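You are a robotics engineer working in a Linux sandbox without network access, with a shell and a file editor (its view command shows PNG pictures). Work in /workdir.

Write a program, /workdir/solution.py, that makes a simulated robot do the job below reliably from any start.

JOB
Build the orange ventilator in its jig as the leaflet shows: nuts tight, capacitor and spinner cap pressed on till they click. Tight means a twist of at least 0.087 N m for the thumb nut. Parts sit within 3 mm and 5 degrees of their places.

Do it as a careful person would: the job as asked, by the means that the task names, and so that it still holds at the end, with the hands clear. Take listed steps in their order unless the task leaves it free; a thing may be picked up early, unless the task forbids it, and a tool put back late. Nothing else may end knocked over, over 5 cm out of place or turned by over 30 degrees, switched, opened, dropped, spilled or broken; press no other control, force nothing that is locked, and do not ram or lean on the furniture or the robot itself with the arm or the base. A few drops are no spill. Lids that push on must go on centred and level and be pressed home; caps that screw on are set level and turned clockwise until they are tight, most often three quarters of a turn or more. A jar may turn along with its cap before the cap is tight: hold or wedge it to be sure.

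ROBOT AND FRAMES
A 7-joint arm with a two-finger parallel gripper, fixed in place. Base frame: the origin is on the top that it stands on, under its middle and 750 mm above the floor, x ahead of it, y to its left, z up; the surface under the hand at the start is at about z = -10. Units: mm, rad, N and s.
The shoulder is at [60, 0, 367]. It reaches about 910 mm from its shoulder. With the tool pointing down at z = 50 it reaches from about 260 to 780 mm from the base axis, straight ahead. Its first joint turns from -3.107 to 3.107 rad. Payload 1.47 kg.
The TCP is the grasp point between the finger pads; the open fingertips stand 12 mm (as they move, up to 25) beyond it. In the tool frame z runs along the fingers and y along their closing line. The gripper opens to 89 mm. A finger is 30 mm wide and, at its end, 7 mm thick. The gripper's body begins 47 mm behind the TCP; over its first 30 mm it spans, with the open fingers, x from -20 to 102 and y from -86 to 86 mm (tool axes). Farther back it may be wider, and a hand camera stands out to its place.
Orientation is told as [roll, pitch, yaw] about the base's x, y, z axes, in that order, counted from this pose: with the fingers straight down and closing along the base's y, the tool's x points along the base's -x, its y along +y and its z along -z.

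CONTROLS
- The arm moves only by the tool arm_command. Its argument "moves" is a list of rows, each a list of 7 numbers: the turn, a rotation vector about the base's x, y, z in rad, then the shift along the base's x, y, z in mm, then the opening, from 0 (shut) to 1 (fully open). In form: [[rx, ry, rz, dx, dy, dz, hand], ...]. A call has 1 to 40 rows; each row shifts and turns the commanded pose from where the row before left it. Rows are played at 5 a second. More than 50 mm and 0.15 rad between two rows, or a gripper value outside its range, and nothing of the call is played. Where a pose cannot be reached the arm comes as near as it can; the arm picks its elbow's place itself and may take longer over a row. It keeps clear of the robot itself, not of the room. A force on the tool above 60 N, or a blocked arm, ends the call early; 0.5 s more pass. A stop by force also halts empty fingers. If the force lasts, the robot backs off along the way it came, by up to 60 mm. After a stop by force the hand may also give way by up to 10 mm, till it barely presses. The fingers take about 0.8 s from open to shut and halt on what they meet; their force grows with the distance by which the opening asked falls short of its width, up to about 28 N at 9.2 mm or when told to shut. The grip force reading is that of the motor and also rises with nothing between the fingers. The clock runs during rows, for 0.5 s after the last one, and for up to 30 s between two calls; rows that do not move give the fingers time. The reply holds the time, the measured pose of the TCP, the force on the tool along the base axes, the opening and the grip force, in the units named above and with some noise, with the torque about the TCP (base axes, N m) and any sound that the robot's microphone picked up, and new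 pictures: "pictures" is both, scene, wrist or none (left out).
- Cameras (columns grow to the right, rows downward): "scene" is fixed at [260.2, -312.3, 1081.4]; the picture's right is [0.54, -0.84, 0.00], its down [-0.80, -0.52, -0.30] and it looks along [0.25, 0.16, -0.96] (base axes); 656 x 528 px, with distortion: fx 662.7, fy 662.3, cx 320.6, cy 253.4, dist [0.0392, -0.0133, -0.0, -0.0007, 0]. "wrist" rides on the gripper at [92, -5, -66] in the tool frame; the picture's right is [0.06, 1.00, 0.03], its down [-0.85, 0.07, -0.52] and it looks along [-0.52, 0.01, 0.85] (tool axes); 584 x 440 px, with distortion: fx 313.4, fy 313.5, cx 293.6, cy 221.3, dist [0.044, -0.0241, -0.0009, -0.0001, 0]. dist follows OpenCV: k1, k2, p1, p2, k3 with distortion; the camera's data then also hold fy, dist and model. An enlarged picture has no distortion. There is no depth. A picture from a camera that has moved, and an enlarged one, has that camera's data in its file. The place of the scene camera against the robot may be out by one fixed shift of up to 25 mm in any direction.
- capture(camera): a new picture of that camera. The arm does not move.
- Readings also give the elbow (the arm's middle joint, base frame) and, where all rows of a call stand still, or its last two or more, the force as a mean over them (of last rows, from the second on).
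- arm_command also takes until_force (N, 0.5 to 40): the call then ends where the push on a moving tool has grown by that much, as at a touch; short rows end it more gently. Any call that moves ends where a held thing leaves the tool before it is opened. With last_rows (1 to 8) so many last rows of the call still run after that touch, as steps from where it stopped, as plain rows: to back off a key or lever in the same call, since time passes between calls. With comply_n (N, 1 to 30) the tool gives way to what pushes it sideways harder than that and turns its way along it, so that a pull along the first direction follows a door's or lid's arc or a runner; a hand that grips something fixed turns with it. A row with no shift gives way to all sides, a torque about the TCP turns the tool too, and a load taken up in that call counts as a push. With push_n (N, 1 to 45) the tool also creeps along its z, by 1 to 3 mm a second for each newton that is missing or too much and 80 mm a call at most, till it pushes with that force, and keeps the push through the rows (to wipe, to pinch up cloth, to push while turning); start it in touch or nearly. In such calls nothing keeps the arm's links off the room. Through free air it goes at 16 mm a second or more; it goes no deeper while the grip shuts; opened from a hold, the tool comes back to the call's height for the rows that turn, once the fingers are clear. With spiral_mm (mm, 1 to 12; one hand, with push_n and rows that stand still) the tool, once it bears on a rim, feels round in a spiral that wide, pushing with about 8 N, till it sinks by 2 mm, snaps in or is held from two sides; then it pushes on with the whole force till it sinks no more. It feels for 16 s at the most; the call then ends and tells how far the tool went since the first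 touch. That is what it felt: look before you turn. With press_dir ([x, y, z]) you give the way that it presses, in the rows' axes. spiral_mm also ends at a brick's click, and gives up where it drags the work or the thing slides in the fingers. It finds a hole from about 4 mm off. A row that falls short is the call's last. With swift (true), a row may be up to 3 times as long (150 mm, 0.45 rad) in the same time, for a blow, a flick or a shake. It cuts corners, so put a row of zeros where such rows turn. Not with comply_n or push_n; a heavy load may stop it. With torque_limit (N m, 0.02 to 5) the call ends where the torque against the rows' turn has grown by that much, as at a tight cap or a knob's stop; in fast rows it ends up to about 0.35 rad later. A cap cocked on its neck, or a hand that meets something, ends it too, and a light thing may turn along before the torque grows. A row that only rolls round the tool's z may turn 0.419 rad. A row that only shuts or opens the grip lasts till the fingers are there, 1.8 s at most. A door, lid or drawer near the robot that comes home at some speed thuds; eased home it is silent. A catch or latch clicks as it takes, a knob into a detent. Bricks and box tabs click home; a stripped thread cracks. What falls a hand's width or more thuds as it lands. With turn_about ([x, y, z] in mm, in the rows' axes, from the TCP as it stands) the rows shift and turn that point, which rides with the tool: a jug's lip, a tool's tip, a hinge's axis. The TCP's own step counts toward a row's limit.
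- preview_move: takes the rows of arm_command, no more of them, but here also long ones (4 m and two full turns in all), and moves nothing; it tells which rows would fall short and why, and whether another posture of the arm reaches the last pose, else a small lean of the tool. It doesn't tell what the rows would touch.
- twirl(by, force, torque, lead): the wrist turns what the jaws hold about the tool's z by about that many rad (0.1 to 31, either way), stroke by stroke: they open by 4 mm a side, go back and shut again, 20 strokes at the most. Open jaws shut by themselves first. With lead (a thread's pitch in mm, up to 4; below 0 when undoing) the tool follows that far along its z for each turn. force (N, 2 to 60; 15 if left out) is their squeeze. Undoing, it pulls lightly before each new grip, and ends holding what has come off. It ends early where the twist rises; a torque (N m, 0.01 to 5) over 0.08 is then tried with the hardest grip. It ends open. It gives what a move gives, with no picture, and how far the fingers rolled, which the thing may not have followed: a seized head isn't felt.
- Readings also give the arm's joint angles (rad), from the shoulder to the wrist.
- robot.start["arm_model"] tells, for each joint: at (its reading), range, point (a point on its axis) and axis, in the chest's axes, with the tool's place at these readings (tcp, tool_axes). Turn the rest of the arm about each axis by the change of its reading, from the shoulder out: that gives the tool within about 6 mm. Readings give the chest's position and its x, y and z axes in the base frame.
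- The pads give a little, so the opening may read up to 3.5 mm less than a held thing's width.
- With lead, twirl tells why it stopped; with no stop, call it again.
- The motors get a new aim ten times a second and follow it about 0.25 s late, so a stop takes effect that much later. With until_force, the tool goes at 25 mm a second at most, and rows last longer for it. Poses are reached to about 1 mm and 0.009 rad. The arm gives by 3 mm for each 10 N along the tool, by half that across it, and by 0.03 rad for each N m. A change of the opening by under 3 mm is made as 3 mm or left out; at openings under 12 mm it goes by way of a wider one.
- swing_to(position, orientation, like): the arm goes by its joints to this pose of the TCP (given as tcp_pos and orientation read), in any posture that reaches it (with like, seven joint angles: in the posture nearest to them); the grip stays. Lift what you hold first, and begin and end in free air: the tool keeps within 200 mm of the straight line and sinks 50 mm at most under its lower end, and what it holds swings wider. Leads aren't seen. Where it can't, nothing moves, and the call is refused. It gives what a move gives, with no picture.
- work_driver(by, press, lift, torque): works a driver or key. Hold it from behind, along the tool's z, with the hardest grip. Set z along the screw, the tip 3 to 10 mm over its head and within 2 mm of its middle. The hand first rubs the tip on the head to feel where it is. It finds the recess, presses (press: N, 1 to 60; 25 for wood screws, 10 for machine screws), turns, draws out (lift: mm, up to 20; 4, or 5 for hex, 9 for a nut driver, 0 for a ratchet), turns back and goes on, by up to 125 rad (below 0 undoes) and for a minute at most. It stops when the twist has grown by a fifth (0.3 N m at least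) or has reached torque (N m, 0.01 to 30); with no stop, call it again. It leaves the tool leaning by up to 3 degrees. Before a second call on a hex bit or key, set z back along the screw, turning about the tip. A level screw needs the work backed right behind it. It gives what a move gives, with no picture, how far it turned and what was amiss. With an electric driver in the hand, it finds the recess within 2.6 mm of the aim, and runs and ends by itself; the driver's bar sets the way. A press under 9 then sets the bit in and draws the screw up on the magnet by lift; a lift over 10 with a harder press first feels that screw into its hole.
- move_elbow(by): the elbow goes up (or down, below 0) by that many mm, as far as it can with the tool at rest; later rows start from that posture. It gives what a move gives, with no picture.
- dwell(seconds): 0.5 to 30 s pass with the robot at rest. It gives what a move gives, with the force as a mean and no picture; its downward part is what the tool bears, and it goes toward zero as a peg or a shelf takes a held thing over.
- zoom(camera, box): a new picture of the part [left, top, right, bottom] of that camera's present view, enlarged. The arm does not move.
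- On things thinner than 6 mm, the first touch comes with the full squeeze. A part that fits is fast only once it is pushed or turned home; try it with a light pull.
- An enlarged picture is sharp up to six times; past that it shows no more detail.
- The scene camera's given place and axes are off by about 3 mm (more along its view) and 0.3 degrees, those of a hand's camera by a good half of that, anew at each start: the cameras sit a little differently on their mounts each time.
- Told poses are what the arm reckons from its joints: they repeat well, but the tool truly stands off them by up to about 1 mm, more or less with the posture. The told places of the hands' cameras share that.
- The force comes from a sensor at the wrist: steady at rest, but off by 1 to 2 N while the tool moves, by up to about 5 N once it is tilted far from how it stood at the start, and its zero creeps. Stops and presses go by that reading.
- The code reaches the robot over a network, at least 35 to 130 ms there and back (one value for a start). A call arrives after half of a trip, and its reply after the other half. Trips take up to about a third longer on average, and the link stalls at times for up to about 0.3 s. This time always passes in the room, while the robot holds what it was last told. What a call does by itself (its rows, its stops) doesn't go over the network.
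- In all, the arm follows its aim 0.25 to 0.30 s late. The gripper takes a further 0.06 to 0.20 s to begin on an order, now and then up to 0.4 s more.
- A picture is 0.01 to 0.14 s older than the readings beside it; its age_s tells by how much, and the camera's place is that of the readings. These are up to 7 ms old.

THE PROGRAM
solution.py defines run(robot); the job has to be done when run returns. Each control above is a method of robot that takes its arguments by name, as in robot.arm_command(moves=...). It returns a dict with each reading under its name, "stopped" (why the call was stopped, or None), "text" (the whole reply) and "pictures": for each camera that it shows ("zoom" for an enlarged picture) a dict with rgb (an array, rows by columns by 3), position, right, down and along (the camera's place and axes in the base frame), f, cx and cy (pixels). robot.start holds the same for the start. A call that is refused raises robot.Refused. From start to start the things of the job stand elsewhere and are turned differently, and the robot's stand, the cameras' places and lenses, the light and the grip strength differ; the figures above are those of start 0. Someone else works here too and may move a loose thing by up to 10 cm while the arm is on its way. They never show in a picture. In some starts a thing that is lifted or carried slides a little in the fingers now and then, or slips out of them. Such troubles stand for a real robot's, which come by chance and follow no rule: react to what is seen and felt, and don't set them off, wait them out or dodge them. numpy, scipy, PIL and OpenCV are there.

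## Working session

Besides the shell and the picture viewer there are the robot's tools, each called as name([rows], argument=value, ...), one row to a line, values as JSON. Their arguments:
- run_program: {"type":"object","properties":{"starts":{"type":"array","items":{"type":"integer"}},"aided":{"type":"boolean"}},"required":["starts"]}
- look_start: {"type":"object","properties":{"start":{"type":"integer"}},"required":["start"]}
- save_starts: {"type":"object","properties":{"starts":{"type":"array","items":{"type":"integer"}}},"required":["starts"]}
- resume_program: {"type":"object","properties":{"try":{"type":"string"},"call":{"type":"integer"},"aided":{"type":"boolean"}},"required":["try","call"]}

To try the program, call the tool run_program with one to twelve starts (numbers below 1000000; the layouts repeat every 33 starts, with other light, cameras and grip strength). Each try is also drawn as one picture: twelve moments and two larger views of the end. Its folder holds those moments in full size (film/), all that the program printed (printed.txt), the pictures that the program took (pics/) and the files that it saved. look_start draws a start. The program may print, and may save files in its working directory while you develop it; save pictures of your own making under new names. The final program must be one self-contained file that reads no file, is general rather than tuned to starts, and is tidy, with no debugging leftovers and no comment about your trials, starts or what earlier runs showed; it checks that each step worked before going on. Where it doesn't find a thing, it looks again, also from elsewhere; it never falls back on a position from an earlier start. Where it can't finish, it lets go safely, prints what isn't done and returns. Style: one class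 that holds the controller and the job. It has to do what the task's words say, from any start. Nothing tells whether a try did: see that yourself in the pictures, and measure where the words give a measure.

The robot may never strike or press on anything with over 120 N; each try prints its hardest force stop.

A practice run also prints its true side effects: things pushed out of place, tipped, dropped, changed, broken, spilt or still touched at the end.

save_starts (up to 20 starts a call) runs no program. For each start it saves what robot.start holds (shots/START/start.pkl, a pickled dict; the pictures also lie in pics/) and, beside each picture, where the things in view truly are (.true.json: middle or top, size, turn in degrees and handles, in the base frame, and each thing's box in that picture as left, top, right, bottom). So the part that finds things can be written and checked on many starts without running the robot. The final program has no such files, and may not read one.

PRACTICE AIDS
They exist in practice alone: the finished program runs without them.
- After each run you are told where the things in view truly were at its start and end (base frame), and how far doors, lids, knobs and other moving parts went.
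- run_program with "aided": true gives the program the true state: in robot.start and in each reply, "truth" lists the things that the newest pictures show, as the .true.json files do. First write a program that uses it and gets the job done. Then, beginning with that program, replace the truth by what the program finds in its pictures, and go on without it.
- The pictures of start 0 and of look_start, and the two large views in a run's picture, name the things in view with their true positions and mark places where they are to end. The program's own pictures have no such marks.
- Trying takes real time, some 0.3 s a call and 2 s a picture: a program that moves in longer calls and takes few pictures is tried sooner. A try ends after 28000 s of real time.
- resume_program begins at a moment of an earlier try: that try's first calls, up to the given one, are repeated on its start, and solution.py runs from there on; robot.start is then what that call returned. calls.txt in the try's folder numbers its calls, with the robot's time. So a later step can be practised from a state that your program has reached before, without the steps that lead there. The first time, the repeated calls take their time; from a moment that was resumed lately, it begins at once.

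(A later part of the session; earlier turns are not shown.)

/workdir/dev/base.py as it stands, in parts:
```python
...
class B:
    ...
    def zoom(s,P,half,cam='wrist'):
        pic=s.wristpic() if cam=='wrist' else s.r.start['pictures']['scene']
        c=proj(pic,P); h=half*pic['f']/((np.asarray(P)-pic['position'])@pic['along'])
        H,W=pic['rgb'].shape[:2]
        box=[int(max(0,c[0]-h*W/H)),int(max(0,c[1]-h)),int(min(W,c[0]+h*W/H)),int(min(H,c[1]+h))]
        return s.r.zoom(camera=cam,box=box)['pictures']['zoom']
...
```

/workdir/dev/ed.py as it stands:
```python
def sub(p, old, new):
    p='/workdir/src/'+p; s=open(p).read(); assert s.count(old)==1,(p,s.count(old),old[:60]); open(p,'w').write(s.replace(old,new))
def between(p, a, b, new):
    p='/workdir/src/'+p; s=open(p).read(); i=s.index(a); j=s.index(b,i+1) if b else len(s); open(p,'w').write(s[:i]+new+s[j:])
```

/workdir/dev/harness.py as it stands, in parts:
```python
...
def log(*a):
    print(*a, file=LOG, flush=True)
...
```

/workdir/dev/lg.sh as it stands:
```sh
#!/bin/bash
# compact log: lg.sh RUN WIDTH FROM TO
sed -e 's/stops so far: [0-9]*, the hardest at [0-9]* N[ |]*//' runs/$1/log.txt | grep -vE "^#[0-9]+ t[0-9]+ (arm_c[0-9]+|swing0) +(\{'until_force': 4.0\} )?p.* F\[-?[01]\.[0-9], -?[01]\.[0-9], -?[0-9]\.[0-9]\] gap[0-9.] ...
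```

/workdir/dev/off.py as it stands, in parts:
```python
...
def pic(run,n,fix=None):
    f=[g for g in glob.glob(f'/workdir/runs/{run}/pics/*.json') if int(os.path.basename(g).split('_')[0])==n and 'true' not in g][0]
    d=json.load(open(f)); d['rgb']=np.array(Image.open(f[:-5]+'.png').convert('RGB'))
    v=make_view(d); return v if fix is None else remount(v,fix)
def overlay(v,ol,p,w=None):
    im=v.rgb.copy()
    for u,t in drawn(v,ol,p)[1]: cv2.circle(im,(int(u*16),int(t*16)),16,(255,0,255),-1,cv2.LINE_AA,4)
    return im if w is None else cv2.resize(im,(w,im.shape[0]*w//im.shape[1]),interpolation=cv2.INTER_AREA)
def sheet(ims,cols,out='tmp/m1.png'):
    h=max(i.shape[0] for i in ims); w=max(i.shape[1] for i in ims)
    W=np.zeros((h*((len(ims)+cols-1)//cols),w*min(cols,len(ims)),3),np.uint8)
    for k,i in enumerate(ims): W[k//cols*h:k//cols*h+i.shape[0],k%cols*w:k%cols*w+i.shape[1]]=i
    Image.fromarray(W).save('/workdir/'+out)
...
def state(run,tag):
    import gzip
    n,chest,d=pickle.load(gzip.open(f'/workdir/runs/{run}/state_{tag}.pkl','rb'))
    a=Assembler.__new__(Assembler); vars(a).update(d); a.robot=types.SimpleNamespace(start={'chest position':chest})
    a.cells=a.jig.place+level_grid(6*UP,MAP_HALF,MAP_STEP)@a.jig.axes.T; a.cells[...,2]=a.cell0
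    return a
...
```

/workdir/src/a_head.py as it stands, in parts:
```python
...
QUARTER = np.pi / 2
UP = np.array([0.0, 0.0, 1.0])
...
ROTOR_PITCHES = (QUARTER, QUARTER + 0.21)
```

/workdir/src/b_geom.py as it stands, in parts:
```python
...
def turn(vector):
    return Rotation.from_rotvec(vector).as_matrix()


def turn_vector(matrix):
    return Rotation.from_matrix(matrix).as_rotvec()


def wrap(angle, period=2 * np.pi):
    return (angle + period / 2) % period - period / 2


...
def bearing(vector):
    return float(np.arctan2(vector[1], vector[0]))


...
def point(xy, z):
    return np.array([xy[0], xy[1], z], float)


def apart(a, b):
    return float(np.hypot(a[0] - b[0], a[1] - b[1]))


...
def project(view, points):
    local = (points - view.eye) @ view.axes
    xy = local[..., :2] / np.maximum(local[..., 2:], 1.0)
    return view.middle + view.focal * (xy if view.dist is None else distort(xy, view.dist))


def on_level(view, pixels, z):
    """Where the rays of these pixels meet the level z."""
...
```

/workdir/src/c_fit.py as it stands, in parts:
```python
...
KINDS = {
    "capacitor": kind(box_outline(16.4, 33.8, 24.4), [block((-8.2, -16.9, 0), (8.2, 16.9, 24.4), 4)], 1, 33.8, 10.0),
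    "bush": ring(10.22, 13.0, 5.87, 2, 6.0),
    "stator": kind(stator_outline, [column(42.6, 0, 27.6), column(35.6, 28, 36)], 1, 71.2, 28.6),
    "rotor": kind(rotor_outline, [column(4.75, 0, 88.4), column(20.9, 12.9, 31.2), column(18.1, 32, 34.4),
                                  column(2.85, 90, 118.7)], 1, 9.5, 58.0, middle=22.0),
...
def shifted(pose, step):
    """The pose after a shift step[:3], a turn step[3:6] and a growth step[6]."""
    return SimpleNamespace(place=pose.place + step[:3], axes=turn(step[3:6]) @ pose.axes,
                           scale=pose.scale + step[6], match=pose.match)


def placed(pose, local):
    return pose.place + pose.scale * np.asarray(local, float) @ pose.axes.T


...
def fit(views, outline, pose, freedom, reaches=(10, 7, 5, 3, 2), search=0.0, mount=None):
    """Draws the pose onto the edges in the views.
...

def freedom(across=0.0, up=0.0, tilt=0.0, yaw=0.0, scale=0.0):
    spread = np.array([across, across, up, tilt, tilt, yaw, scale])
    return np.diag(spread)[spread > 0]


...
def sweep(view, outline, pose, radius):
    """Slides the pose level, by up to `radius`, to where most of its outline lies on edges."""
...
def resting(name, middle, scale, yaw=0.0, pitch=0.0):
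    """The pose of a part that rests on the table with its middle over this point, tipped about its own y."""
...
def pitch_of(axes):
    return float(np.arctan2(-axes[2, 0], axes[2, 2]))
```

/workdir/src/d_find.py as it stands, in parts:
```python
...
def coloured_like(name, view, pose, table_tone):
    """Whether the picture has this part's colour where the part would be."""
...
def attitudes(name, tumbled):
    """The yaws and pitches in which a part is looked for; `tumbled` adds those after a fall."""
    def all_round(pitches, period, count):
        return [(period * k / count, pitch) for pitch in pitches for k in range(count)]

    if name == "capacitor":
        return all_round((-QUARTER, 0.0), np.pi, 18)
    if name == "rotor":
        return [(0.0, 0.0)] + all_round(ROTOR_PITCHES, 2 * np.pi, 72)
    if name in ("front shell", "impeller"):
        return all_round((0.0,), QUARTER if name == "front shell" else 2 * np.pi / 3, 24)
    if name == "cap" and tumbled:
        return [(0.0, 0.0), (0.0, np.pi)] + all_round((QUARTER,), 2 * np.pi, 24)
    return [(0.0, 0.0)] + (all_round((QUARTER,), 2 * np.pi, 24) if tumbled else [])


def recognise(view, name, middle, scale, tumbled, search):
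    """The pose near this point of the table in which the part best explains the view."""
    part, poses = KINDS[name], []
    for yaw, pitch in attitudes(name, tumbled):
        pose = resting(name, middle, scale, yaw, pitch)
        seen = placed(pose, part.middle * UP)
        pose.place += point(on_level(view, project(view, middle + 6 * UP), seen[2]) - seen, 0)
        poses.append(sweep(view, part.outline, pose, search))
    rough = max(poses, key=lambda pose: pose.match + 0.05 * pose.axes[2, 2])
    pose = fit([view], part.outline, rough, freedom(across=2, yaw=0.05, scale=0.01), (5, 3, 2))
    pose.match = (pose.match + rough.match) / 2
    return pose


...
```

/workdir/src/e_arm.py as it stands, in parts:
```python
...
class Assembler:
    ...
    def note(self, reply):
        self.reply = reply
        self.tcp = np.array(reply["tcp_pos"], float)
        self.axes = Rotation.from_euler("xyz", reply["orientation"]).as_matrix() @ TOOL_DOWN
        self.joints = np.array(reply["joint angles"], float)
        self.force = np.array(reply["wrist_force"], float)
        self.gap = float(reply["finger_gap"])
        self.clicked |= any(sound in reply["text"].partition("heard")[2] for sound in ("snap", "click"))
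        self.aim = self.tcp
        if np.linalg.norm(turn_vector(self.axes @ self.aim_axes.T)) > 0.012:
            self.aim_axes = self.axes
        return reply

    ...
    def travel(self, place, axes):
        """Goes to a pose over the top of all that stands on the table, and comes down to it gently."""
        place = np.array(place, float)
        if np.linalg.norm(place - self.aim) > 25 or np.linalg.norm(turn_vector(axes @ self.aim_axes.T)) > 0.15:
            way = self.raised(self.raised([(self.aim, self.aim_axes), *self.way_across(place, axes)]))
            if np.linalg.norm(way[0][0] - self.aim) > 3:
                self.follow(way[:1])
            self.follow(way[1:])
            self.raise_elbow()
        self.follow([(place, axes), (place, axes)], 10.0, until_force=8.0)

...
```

View /workdir/tmp/m1.png

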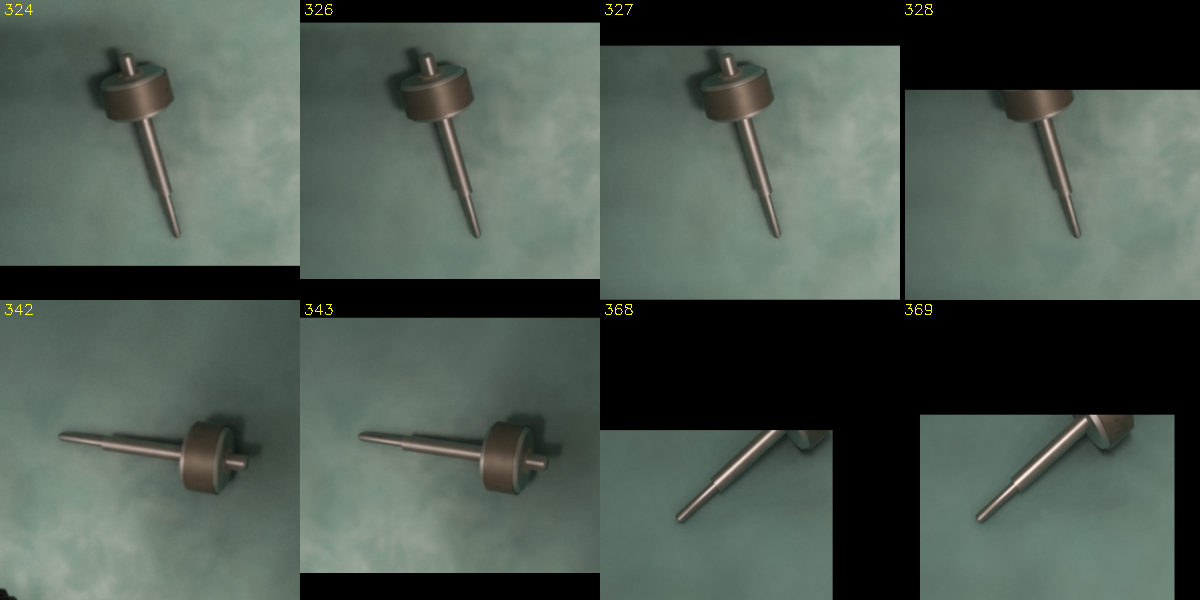

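```bash
cd /workdir && grep -n "id size" runs/039_start11/log.txt | awk '{print}' | sed -n '1,200p' | grep -E "rotor|at \[ ?3[4-9][0-9]\.[0-9]* +[0-9]{1,2}\." | cut -c1-100; cat > tmp/a.py <<'E'
exec(open('dev/off.py').read())
run='039_start11'; a=state(run,3); ims=[]
for k in (324,342):
    v=pic(run,k,a.mount_fix)
    for mid in ((350,57),(348,60)):
        p=recognise(v,'rotor',point(mid,a.table),a.scale,True,15)
        print(k,p.match,p.place,np.degrees(pitch_of(p.axes)),coloured_like('rotor',v,p,a.table_tone),sweep(v,rotor_outline,p,1).match,fit([v],rotor_outline,p,freedom(across=.5),(3,2)).match)
    ims.append(overlay(v,rotor_outline,p))
sheet(ims,2)
E
python3 tmp/a.py; grep -h "id size.*rotor" runs/03*/log.txt
```

```text
26:  id size 23 at [432.39 -96.96] -> rotor 0.68
314:  id size 6 at [378.53  41.6 ] -> None 0.00
315:  id size 6 at [364.64  37.21] -> None 0.00
329:  id size 6 at [380.47  43.65] -> None 0.00
351:  id size 7 at [378.53  41.6 ] -> None 0.00
386:  id size 7 at [366.59  39.26] -> None 0.00
442:  id size 7 at [382.47  43.71] -> None 0.00
324 0.3413168860941517 [361.37  67.93  16.62] 89.99999999999999 True 0.289186030626297 0.29081632653061223
324 0.31492862823681955 [357.16  66.69  16.62] 89.99999999999999 True 0.2917499840259552 0.23076923076923078
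342 0.33791758728270627 [361.61  68.57  16.62] 89.99999999999999 True 0.2923714816570282 0.2857142857142857
342 0.3016572363865681 [345.16  63.85  16.62] 89.99999999999999 True 0.27375972270965576 0.2205128205128205
  id size 19 at [ 251.86 -204.83] -> rotor 0.79
  id size 20 at [260.17 384.53] -> rotor 0.75
  id size 21 at [346.82   6.75] -> rotor 0.81
  id size 21 at [ 230.45 -193.23] -> rotor 0.79
  id size 22 at [351.97  -0.26] -> rotor 0.80
  id size 23 at [339.13 -31.31] -> rotor 0.84
  id size 21 at [210.72  55.55] -> rotor 0.74
  id size 21 at [337.17 -55.91] -> rotor 0.80
  id size 22 at [280.39  96.1 ] -> rotor 0.79
  id size 22 at [253.75  43.41] -> rotor 0.79
  id size 21 at [377.07 308.76] -> rotor 0.80
  id size 23 at [432.39 -96.96] -> rotor 0.68
  id size 22 at [ 213.77 -136.49] -> rotor 0.81
  id size 19 at [ 417.66 -187.86] -> rotor 0.72
```

View /workdir/tmp/m1.png

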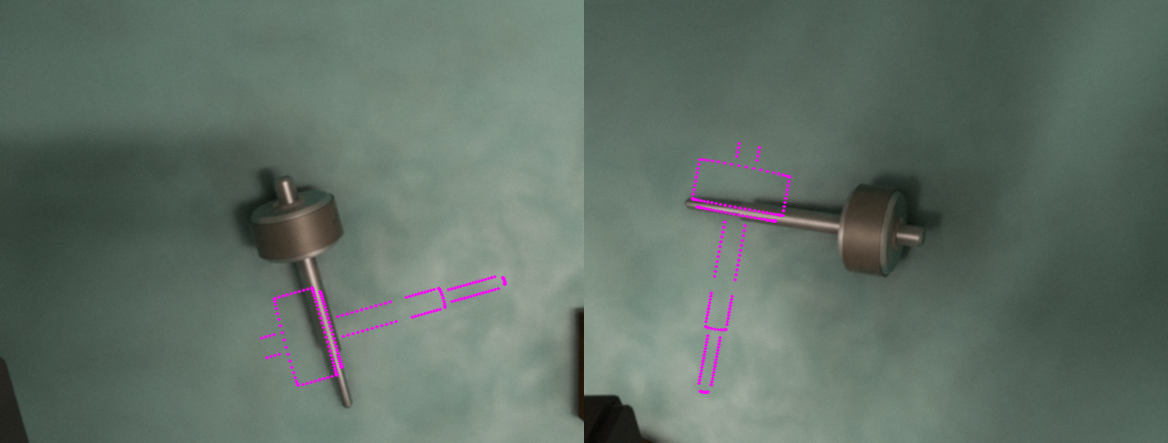

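```bash
cd /workdir && grep -n "id size" runs/039_start11/log.txt | grep -E "at \[ ?4[0-3][0-9]\.[0-9]* +[0-9]{1,2}\." | cut -c1-100; tail -22 runs/039_start11/printed.txt | cut -c1-200; cat > tmp/a.py <<'E'
exec(open('dev/off.py').read())
run='039_start11'; a=state(run,3); ims=[]
for k in (324,342):
    v=pic(run,k,a.mount_fix)
    for mid in ((416,57),):
        p=recognise(v,'rotor',point(mid,a.table),a.scale,True,15)
        print(k,p.match,p.place,np.degrees(pitch_of(p.axes)),coloured_like('rotor',v,p,a.table_tone),sweep(v,rotor_outline,p,1).match,fit([v],rotor_outline,p,freedom(across=.5),(3,2)).match)
    o=overlay(v,rotor_outline,p); c=project(v,placed(p,55*UP)).astype(int)
    ims.append(cv2.resize(np.pad(o,((150,150),(150,150),(0,0)))[c[1]:c[1]+300,c[0]:c[0]+300],(600,600),interpolation=cv2.INTER_CUBIC))
sheet(ims,2)
E
python3 tmp/a.py; ls runs/039_start11/pics/324* runs/039_start11/ | head -20 | tr '\n' ' '
```

```text
312:  id size 19 at [416.18  54.65] -> None 0.00
328:  id size 19 at [414.12  56.59] -> None 0.00
385:  id size 15 at [416.18  54.65] -> None 0.00
441:  id size 15 at [418.18  54.7 ] -> None 0.00
Trying again: the rotor does not go into its seat.
Trying again: the arm did not get where it was sent.
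Trying again: the arm did not get where it was sent.
Trying again: the arm did not get where it was sent.
Trying again: the rotor slipped out of the fingers.
Stopped: no rotor was found. Not done: rotor, spacer, bush, front shell, grommet, grommet, grommet, grommet, nut, nut, nut, nut, impeller, cap.
324 0.5775554064585238 [437.46  58.45  23.17] 102.03211369774729 True 0.5957728028297424 0.5357142857142857
342 0.5639497461367626 [437.2   58.97  23.17] 102.03211369774729 True 0.5946083664894104 0.5408163265306123
runs/039_start11/pics/324_zoom.json runs/039_start11/pics/324_zoom.png  runs/039_start11/: calls.txt f001.jpg f002.jpg f003.jpg f004.jpg f005.jpg f006.jpg f007.jpg f008.jpg f009.jpg f010.jpg f011.jpg f012.jpg f013.jpg f014.jpg f015.jpg 
```

View /workdir/tmp/m1.png

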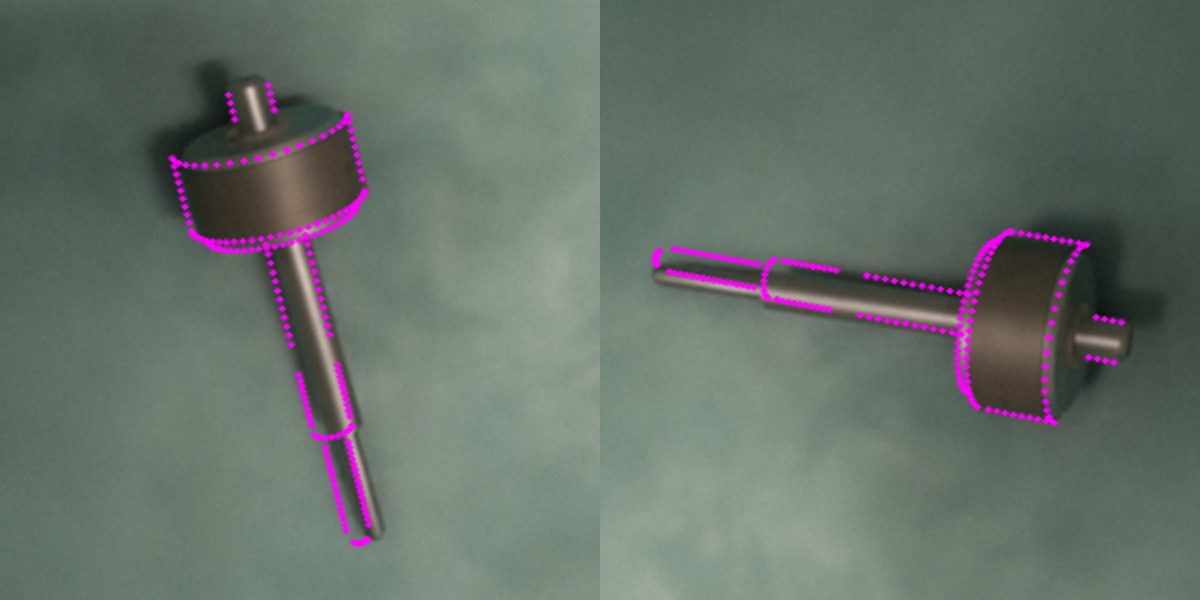

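```bash
cd /workdir && dev/lg.sh 039_start10 170 "STEP 15" "NEVER" | head -24; cut -c1-170 runs/040_start10/log.txt; for r in 033_start1 033_start2 033_start3 033_start4 034_start5 034_start6 034_start7 039_start12 039_start18; do dev/lg.sh $r 170 "STEP 15" "STEP 16" | grep -E "uf6|put" ; done
```

```text
== STEP 15 impeller
#713 t1768 c14 p[348.1,-97.5,246.0] e[-0.1,1.0,-0.0] F[-0.8,2.2,-0.6] gap88.8 q3=-0.4 
#715 t1770 c2 {uf8.0} p[348.2,-98.1,246.0] e[0.0,0.4,-0.0] F[-0.4,1.5,-0.2] gap88.8 
#719 t1779 c2 {uf8.0} p[363.3,-129.0,77.3] e[-0.2,0.9,-0.2] F[-0.7,0.1,-1.1] gap80.3 
f128 measure impeller m0.86 [-0.02 0.04 0. ] turn [ 0. 0. -0.3] T [-5.7 2.6 0.7]
#722 t1783 c5 {uf3.0} p[364.0,-130.5,28.5] e[0.6,-0.6,-0.8] F[-0.5,0.4,-0.8] gap52.5 
f129 take impeller m0.67 [1.03 0.4 0. ] turn [ 0. 0. -1.3] T [-5.7 2.2 0.6] tilt 1
took impeller off -37 lean -0.65 tips 10.0 pitch None gap 40.8 held [-17.03 -0.23 34.87]
#729 t1796 swing0 p[466.6,77.4,237.8] e[1.4,0.5,1.2] F[0.2,2.3,0.3] gap40.8 q3=-0.5 
#730 t1799 c7 {uf8.0} p[463.1,77.2,184.6] e[-0.8,-0.5,-1.1] F[-0.8,0.8,-1.1] gap40.8 q3=-1.6 
f130 check_load impeller m0.67 [-0.06 0.07 -0.16] turn [-0. 0.1 0. ] T [-2.4 5. 0.4] tilt 1
f131 check_load impeller m0.67 [-0.08 0.07 -0.17] turn [-0. 0.1 0. ] T [-2.4 5. 0.4] tilt 1
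f132 sight_seat m0.00 [0. 0. 0.] 
#734 t1803 c16 {uf6.0} p[463.9,77.8,164.0] e[-0.0,0.2,30.6] F[-1.0,1.0,-3.7] gap40.8 q3=-1.9 st 6: F
#736 t1806 c15 {uf6.0} p[463.4,77.3,163.7] e[-0.5,-0.3,30.3] F[-1.0,0.6,-3.7] gap40.8 q3=-1.9 st 5: F
f133 check_load impeller m0.61 [-0.02 -0.26 -0.77] turn [-0.1 0.3 -0. ] T [-2.6 5.4 1.1] tilt 1
f134 check_load impeller m0.62 [-0. -0.26 -0.67] turn [-0.1 0.3 -0. ] T [-2.6 5.4 1. ] tilt 1
#739 t1808 c15 {uf6.0} p[463.3,76.6,164.7] e[-0.5,-0.3,30.5] F[-0.6,1.3,-3.6] gap40.8 q3=-1.9 st 5: F
#741 t1811 c15 {uf6.0} p[463.8,79.0,163.7] e[-0.6,0.3,29.5] F[-0.7,0.2,-4.1] gap40.8 q3=-1.9 st 6: F
#743 t1813 c15 {uf6.0} p[463.0,77.8,163.5] e[0.5,0.3,29.3] F[0.7,0.8,-3.3] gap40.8 q3=-1.9 st 5: F
#745 t1816 c15 {uf6.0} p[465.0,77.6,163.9] e[0.1,0.4,29.7] F[-0.6,1.2,-3.4] gap40.8 q3=-1.9 st 5: F
#747 t1818 c15 {uf6.0} p[463.6,79.4,163.8] e[0.3,0.1,29.6] F[0.2,0.1,-3.9] gap40.8 q3=-1.9 st 5: F
#749 t1821 c15 {uf6.0} p[463.5,76.3,164.4] e[0.5,0.2,30.2] F[-0.9,0.8,-3.3] gap40.8 q3=-1.9 st 5: F
#751 t1823 c15 {uf6.0} p[465.9,78.6,164.0] e[0.5,-0.1,29.8] F[-0.8,0.9,-3.6] gap40.8 q3=-1.9 st 5: F
#712 t1834 arm_c3  p[463.8, 77.5, 165.8] e[-0.4,-0.1,1.5] r[1,7,0] F[-0.6, 1.0, 2.2] gap40.8 gf27.7 q3=-0.2 
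T [-0.09, -0.11, -0.06]
#713 t1835 arm_c3  p[464.2, 77.5, 165.1] e[0.4,0.0,0.8] r[2,4,1] F[-1.1, 0.9, 4.4] gap40.8 gf27.7 q3=-0.2 
T [-0.08, -0.16, -0.06]
#714 t1836 arm_c3  p[463.9, 77.7, 164.3] e[-0.3,0.2,0.7] r[3,2,1] F[-0.8, 0.6, 6.0] gap40.8 gf27.6 q3=-0.2 
T [-0.06, -0.14, -0.04]
#715 t1838 arm_c3  p[464.0, 77.8, 164.0] e[0.1,0.1,1.2] r[3,2,1] F[-1.1, 0.7, 6.5] gap40.8 gf28.1 q3=-0.2 
T [-0.07, -0.17, -0.06]
#716 t1839 arm_c3  p[464.8, 78.1, 163.2] e[0.8,0.3,0.7] r[3,0,1] F[-1.0, 0.7, 8.3] gap40.8 gf28.2 q3=-0.2 
T [-0.07, -0.14, -0.06]
#717 t1840 arm_c3  p[465.2, 77.5, 162.5] e[0.4,-0.6,0.8] r[4,-2,1] F[-1.2, 1.0, 9.4] gap40.8 gf27.2 q3=-0.2 
T [-0.06, -0.18, -0.06]
#718 t1842 arm_c3  p[465.2, 78.1, 161.2] e[0.0,0.6,0.2] r[-1,-5,0] F[-1.5, 0.7, 11.3] gap40.8 gf27.6 q3=-0.2 
T [-0.07, -0.23, -0.07]
#719 t1843 arm_c3  p[465.3, 77.8, 160.9] e[0.1,-0.3,1.2] r[1,-6,1] F[-1.4, 0.9, 12.3] gap40.8 gf27.6 q3=-0.2 
T [-0.05, -0.21, -0.07]
#720 t1844 arm_c3  p[465.4, 78.0, 159.7] e[0.1,0.2,0.3] r[0,-6,0] F[-2.5, 0.3, 14.5] gap40.8 gf28.4 q3=-0.2 
T [-0.12, -0.19, -0.09]
#721 t1845 arm_c3  p[465.7, 77.7, 158.3] e[0.3,-0.3,0.1] r[1,-7,1] F[-2.5, 0.9, 14.5] gap40.8 gf27.7 q3=-0.2 
T [-0.08, -0.2, -0.08]
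#722 t1847 arm_c3  p[465.7, 77.9, 157.0] e[0.0,0.2,0.2] r[0,-6,0] F[-2.6, 0.1, 14.5] gap40.8 gf27.7 q3=-0.2 
T [-0.08, -0.18, -0.07]
#723 t1848 arm_c3  p[465.6, 78.0, 155.3] e[-0.1,0.1,-0.2] r[1,-6,1] F[-2.0, 0.6, 14.8] gap40.8 gf28.0 q3=-0.2 
T [-0.04, -0.16, -0.04]
#724 t1849 arm_c3  p[465.7, 77.5, 154.1] e[0.1,-0.5,0.3] r[1,-6,1] F[-2.0, 0.7, 14.2] gap40.8 gf27.8 q3=-0.2 
T [-0.02, -0.21, -0.05]
#725 t1850 arm_c3  p[465.7, 78.0, 152.4] e[0.0,0.5,-0.2] r[0,-6,-2] F[-2.3, 0.3, 14.3] gap40.8 gf27.8 q3=-0.2 
T [-0.06, -0.21, -0.07]
[('motor rotor', 1, 7.0), ('fan impeller', 1, 167.0)]
#536 t1440 c17 {uf6.0} p[447.0,-101.0,148.4] e[0.8,-0.7,4.7] F[0.7,0.0,0.2] gap42.0 st 17: F
put impeller foot 111.1 (home 111.4) aside [ 0.88 -0.65]
#572 t1461 c17 {uf6.0} p[488.2,-92.9,145.8] e[1.1,-0.5,3.9] F[0.0,0.7,-0.3] gap41.9 st 17: F
put impeller foot 110.3 (home 111.4) aside [ 1.11 -0.55]
#479 t1305 c17 {uf6.0} p[519.8,-103.1,146.5] e[0.6,-0.4,2.8] F[-0.8,1.1,4.3] gap42.0 
put impeller foot 109.2 (home 111.4) aside [ 0.84 -0.61]
#496 t1235 c18 {uf6.0} p[477.5,-115.6,152.8] e[0.6,-0.3,4.9] F[0.1,-0.1,0.1] gap43.2 st 18: F
put impeller foot 111.1 (home 111.4) aside [ 0.49 -0.43]
#504 t1393 c17 {uf6.0} p[504.4,-133.9,142.7] e[0.3,-0.6,7.8] F[0.4,0.0,-0.3] gap40.8 st 17: F
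#506 t1396 c6 {uf6.0} p[504.5,-133.0,142.6] e[0.4,0.3,7.7] F[0.4,-0.2,0.4] gap40.8 st 6: F
put impeller foot 113.3 (home 111.4) aside [0.49 0.19]
#542 t1496 c17 {uf6.0} p[515.2,-166.3,145.2] e[1.0,-0.4,5.6] F[-0.7,-0.1,0.3] gap41.2 st 17: F
put impeller foot 112.0 (home 111.4) aside [ 0.89 -0.35]
#563 t1391 c18 {uf6.0} p[488.9,-99.3,152.8] e[0.7,-0.1,4.9] F[-0.4,0.4,0.2] gap44.1 st 18: F
put impeller foot 111.1 (home 111.4) aside [ 0.79 -0.2 ]
#485 t1291 c18 {uf6.0} p[492.1,-141.4,147.5] e[0.3,0.2,2.0] F[2.2,-0.2,-0.5] gap43.1 st 18: F
put impeller foot 108.4 (home 111.4) aside [0.57 0.12]
#571 t1444 c17 {uf6.0} p[279.7,-426.7,146.7] e[0.1,-0.6,4.4] F[-0.8,0.1,0.3] gap40.9 st 17: F
put impeller foot 110.8 (home 111.4) aside [-0.01 -0.58]
```

```bash
cd /workdir && cp -r src tmp/src_040 && cat > tmp/e.py <<'E'
exec(open('dev/ed.py').read())
sub('c_fit.py','''def placed(pose, local):''','''def swung(pose, pivot, vector):
    return shifted(pose, np.r_[(turn(vector) - np.eye(3)) @ (pose.place - pivot), vector, 0])


def placed(pose, local):''')
sub('c_fit.py','''def freedom(across=0.0''','''def refit(view, outline, pose, others, *limits, **options):
    """The fit that starts from this pose, unless one that starts from one of the others is clearly better."""
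    near = fit([view], outline, pose, *limits, **options)
    fits = [fit([view], outline, other, *limits, **options) for other in others]
    return max([near] + fits, key=lambda found: found.match - 0.1 * min(angle_between(found.axes, near.axes), 0.4))


def freedom(across=0.0''')
sub('b_geom.py','''def wrap(angle''','''def angle_between(axes, other):
    return float(np.linalg.norm(turn_vector(axes @ other.T)))


def wrap(angle''')
sub('e_arm.py','np.linalg.norm(turn_vector(self.axes @ self.aim_axes.T)) > 0.012','angle_between(self.axes, self.aim_axes) > 0.012')
sub('e_arm.py','np.linalg.norm(turn_vector(axes @ self.aim_axes.T)) > 0.15','angle_between(axes, self.aim_axes) > 0.15')
sub('d_find.py','all_round(ROTOR_PITCHES, 2 * np.pi, 72)','all_round(ROTOR_PITCHES, 2 * np.pi, 90)')
sub('d_find.py','''def recognise(view''','''def neighbours(name, pose):
    """Resting poses of a large part that are near this one, but too far from it for a fit to get there."""
    part = KINDS[name]
    if name == "rotor" and abs(pitch_of(pose.axes)) > 0.5:
        middle = point(placed(pose, part.middle * UP), placed(pose, part.points)[:, 2].min())
        return [resting(name, middle, pose.scale, bearing(pose.axes[:, 1]) - QUARTER + turned, pitch)
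                for turned in np.arange(-2, 3) * 0.025 for pitch in ROTOR_PITCHES]
    return [swung(pose, pose.place, turned * pose.axes[:, 2]) for turned in np.arange(-7, 8) * 0.04 if part.radius > 50]


def recognise(view''')
sub('d_find.py','''    pose = fit([view], part.outline, rough, freedom(across=2, yaw=0.05, scale=0.01), (5, 3, 2))
    pose.match = (pose.match + rough.match) / 2''','''    others = neighbours(name, rough) if rough.match > 0.45 else []
    pose = refit(view, part.outline, rough, others, freedom(across=2, yaw=0.05, scale=0.01), (5, 3, 2))
    pose.match = (pose.match + max(rough.match, sweep(view, part.outline, pose, 0).match)) / 2''')
E
python3 tmp/e.py; cat > tmp/a.py <<'E'
exec(open('dev/off.py').read())
import time
run='039_start11'; a=state(run,3); ims=[]
for k in (324,342):
    v=pic(run,k,a.mount_fix)
    for mid in ((416,57),):
        t=time.time()
        p=recognise(v,'rotor',point(mid,a.table),a.scale,True,15)
        print(time.time()-t,k,p.match,p.place,np.degrees(pitch_of(p.axes)),coloured_like('rotor',v,p,a.table_tone),sweep(v,rotor_outline,p,1).match,fit([v],rotor_outline,p,freedom(across=.5),(3,2)).match)
    o=overlay(v,rotor_outline,p); c=project(v,placed(p,55*UP)).astype(int)
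    ims.append(cv2.resize(np.pad(o,((150,150),(150,150),(0,0)))[c[1]:c[1]+300,c[0]:c[0]+300],(600,600),interpolation=cv2.INTER_CUBIC))
sheet(ims,2)
E
python3 tmp/a.py; ls dev tmp | tr '\n' ' '; cat runs/039_start11/pics/324_zoom.json | head -c 600
```

```text
0.34314560890197754 324 0.636591234985663 [437.36  58.52  23.17] 102.03211369774729 True 0.609917163848877 0.6071428571428571
0.3338146209716797 342 0.6613852272228319 [436.97  58.96  23.17] 102.03211369774729 True 0.6186888217926025 0.7295918367346939
dev: base.py build.sh dry.py e1.py ed.py harness.py lg.sh mont.py off.py old_handle.py replay.py sum.sh t1.py t2.py t_collect.py t_rot.py t_scan.py util.py  tmp: a.py a1.png b.py blade.npy c.py c1.py c2.py c3.py c4.py c5.py c6.py cal3.npy d.py e.py f.py imp.py lay.py m1.png m2.png p1.py p2.py p3.py p_bush0.png p_bush1.png p_bush2.png p_nut0.png p_nut1.png p_nut2.png p_spacer0.png r.py seg.py src_040 st.py st2.py v.py {"position": [433.9, 59.8, 395.4], "right": [0.0265, -0.9997, 0.0062], "down": [-0.9997, -0.0265, 0.002], "along": [-0.0019, -0.0062, -1.0], "f": 805.9, "cx": 284.0, "cy": 189.5, "age_s": 0.045}
```

```bash
cd /workdir && cat dev/replay.py | head -50; ls runs | grep -E "^02[0-2]" | tr '\n' ' '
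```

```text
exec(open('/workdir/dev/off.py').read())
class Replay:
    """ideal arm + the recorded pictures of a run, in order"""
    class Refused(Exception): pass
    def __init__(s, run, start):
        s.start = pickle.load(open(f'/workdir/shots/{start}/start.pkl','rb'))
        s.files = sorted([g for g in glob.glob(f'/workdir/runs/{run}/pics/*.json') if 'true' not in g], key=lambda g:int(os.path.basename(g).split('_')[0]))
        s.files = [f for f in s.files if not os.path.basename(f).startswith('000')]
        s.r = dict(s.start); s.a = Assembler(types.SimpleNamespace(start=s.start)); s.p, s.R = s.a.tcp, s.a.axes
    def pic(s, key):
        f = s.files.pop(0); d = json.load(open(f)); d['rgb'] = np.array(Image.open(f[:-5]+'.png').convert('RGB')); s.last = f
        return {'pictures': {key: d}}
    def capture(s, camera): return s.pic(camera)
    def zoom(s, camera, box): return s.pic('zoom')
    def arm_command(s, moves, **k):
        for m in moves:
            s.p = s.p + m[3:6]; s.R = turn(m[:3]) @ s.R; s.r['finger_gap'] = m[6]*89
        q = s.a.posture(s.p, s.R)
        s.r.update({'tcp_pos': s.p.tolist(), 'orientation': Rotation.from_matrix(s.R @ TOOL_DOWN).as_euler('xyz').tolist(), 'stopped': None})
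        if q is not None: s.r['joint angles'] = q
        return dict(s.r)
    def swing_to(s, **k): return dict(s.r)
    move_elbow = swing_to
020_start11 021_start0 021_start11 021_start13 021_start16 021_start18 021_start2 021_start5 021_start8 022_start0 022_start8 
```

View /workdir/tmp/m1.png

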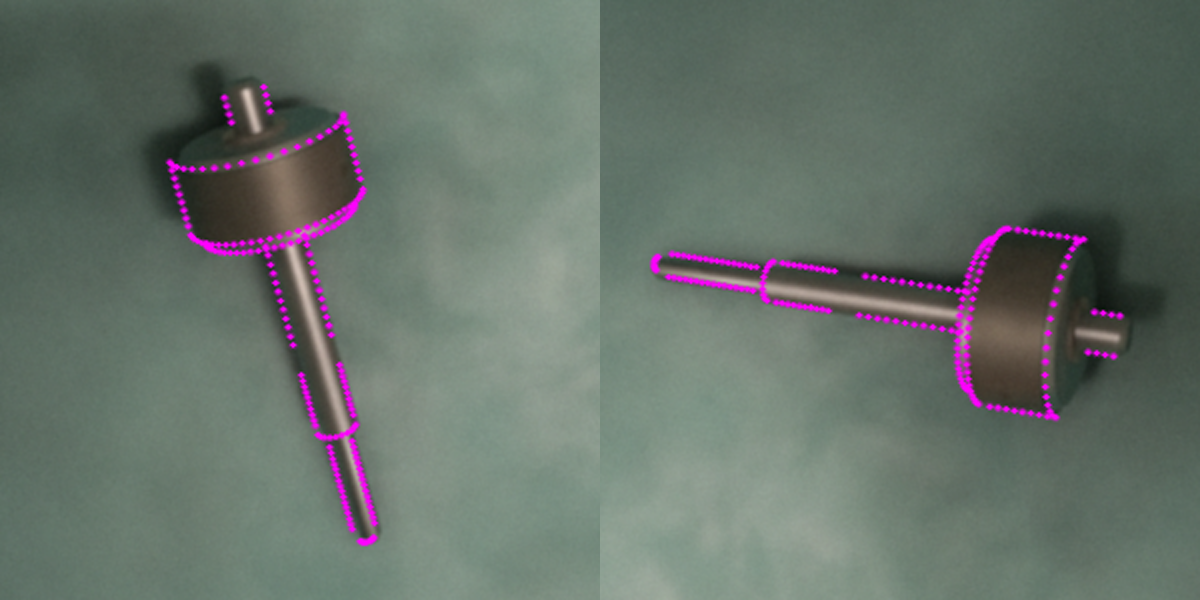

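```bash
cd /workdir && nproc; cat > tmp/a.py <<'E'
exec(open('dev/off.py').read())
import re,multiprocessing as mp
cv2.setNumThreads(1)
def one(run):
    a=state(run,0); L=open(f'runs/{run}/log.txt').read().split('== state 0')[0]
    ids=[(float(m[1]),np.array([float(m[2]),float(m[3]),a.table]),m[4]) for m in re.finditer(r'id size (\d+) at \[ *(\S+) +(\S+) *\] -> (\D+) ',L)]
    ks=sorted(int(os.path.basename(f).split('_')[0]) for f in glob.glob(f'runs/{run}/pics/*zoom.json'))[:len(ids)+8]
    V=[pic(run,k,a.mount_fix) for k in ks[5:]]; C=[on_level(v,np.array(v.rgb.shape[1::-1])/2,a.table) for v in V]
    out=[]
    for size,mid,name in ids:
        if not 7<size<30: continue
        v=V[int(np.argmin([apart(c,mid) for c in C]))]
        p=recognise(v,'rotor',mid,a.scale,True,15)
        out.append((round(p.match,2),name,int(np.degrees(pitch_of(p.axes))),bool(coloured_like('rotor',v,p,a.table_tone))))
    return run,sorted(out,reverse=True)[:5]
runs=[os.path.basename(r) for r in sorted(glob.glob('runs/03[2349]_*')) if os.path.exists(r+'/state_0.pkl')]
with mp.Pool(4) as P:
    for r in P.map(one,runs): print(*r)
E
time python3 tmp/a.py; grep -h "id size" runs/03[2349]*/log.txt | grep -v None | sed 's/.*-> //' | sort | awk '{n=$1; v=$NF; a[n]=a[n]" "v} END{for(k in a) print k, substr(a[k],1,70)}'
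```

```text
2
032_start0 [(0.8, 'rotor', 0, True), (0.32, 'None', 89, False), (0.26, 'capacitor', 89, True), (0.23, 'nut', 89, False), (0.22, 'bush', 89, True)]
032_start8 [(0.77, 'rotor', 102, True), (0.28, 'bush', 102, False), (0.27, 'nut', 102, False), (0.25, 'bush', 102, False), (0.24, 'capacitor', 102, False)]
033_start1 [(0.81, 'rotor', 0, True), (0.32, 'capacitor', 102, True), (0.3, 'None', 102, False), (0.23, 'bush', 102, True), (0.19, 'nut', 89, True)]
033_start2 [(0.79, 'rotor', 0, True), (0.42, 'None', 102, False), (0.28, 'spacer', 89, True), (0.27, 'capacitor', 89, True), (0.26, 'cap', 0, False)]
033_start3 [(0.8, 'rotor', 0, True), (0.19, 'nut', 89, False), (0.19, 'capacitor', 102, True), (0.19, 'bush', 89, True), (0.19, 'bush', 89, True)]
033_start4 [(0.84, 'rotor', 0, True), (0.32, 'grommet', 102, False), (0.28, 'nut', 89, False), (0.28, 'capacitor', 102, True), (0.23, 'nut', 102, True)]
034_start5 [(0.75, 'rotor', 0, True), (0.28, 'None', 102, False), (0.25, 'nut', 89, True), (0.25, 'bush', 0, True), (0.22, 'nut', 102, True)]
034_start6 [(0.8, 'rotor', 0, True), (0.43, 'None', 89, False), (0.29, 'cap', 89, True), (0.26, 'None', 102, True), (0.24, 'capacitor', 89, False)]
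034_start7 [(0.8, 'rotor', 0, True), (0.28, 'None', 102, True), (0.27, 'capacitor', 89, True), (0.25, 'None', 89, True), (0.24, 'None', 89, True)]
034_start9 [(0.79, 'rotor', 0, True), (0.29, 'None', 102, False), (0.26, 'cap', 102, True), (0.26, 'bush', 102, True), (0.25, 'None', 0, True)]
039_start10 [(0.8, 'rotor', 0, True), (0.38, 'None', 102, False), (0.36, 'None', 102, False), (0.31, 'None', 102, False), (0.28, 'spacer', 102, True)]
039_start11 [(0.69, 'rotor', 89, True), (0.37, 'None', 89, False), (0.28, 'capacitor', 89, True), (0.24, 'None', 0, True), (0.22, 'nut', 89, True)]
039_start12 [(0.82, 'rotor', 0, True), (0.27, 'nut', 89, False), (0.26, 'nut', 102, True), (0.23, 'bush', 102, False), (0.23, 'None', 89, False)]
039_start18 [(0.74, 'rotor', 89, True), (0.42, 'None', 102, False), (0.3, 'cap', 0, True), (0.29, 'capacitor', 89, True), (0.23, 'nut', 102, True)]
rotor  0.68 0.72 0.74 0.75 0.79 0.79 0.79 0.79 0.80 0.80 0.80 0.81 0.81 0.84
spacer  0.74 0.76 0.78 0.79 0.79 0.80 0.80 0.80 0.80 0.81 0.81 0.82 0.83 0.83
front  0.77 0.78 0.79 0.80 0.82 0.84 0.84 0.84 0.85 0.85 0.86 0.87 0.88 0.88
cap  0.64 0.67 0.72 0.74 0.83 0.83 0.85 0.85 0.88 0.89 0.89 0.90 0.90 0.90
nut  0.65 0.75 0.78 0.81 0.81 0.81 0.82 0.82 0.82 0.82 0.84 0.85 0.85 0.85
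capacitor  0.67 0.71 0.82 0.84 0.84 0.84 0.85 0.85 0.86 0.86 0.88 0.88 0.89 0.89
bush  0.77 0.78 0.79 0.79 0.80 0.82 0.84 0.84 0.84 0.85 0.85 0.86 0.86 0.87
stator  0.84 0.87 0.88 0.88 0.88 0.89 0.89 0.89 0.90 0.90 0.90 0.91 0.91 0.91
impeller  0.76 0.76 0.78 0.78 0.78 0.78 0.80 0.80 0.81 0.81 0.81 0.81 0.83 0.85
grommet  0.77 0.78 0.78 0.80 0.81 0.81 0.81 0.82 0.82 0.83 0.83 0.83 0.83 0.84
real	0m45.893s
user	1m26.770s
sys	0m1.498s
```

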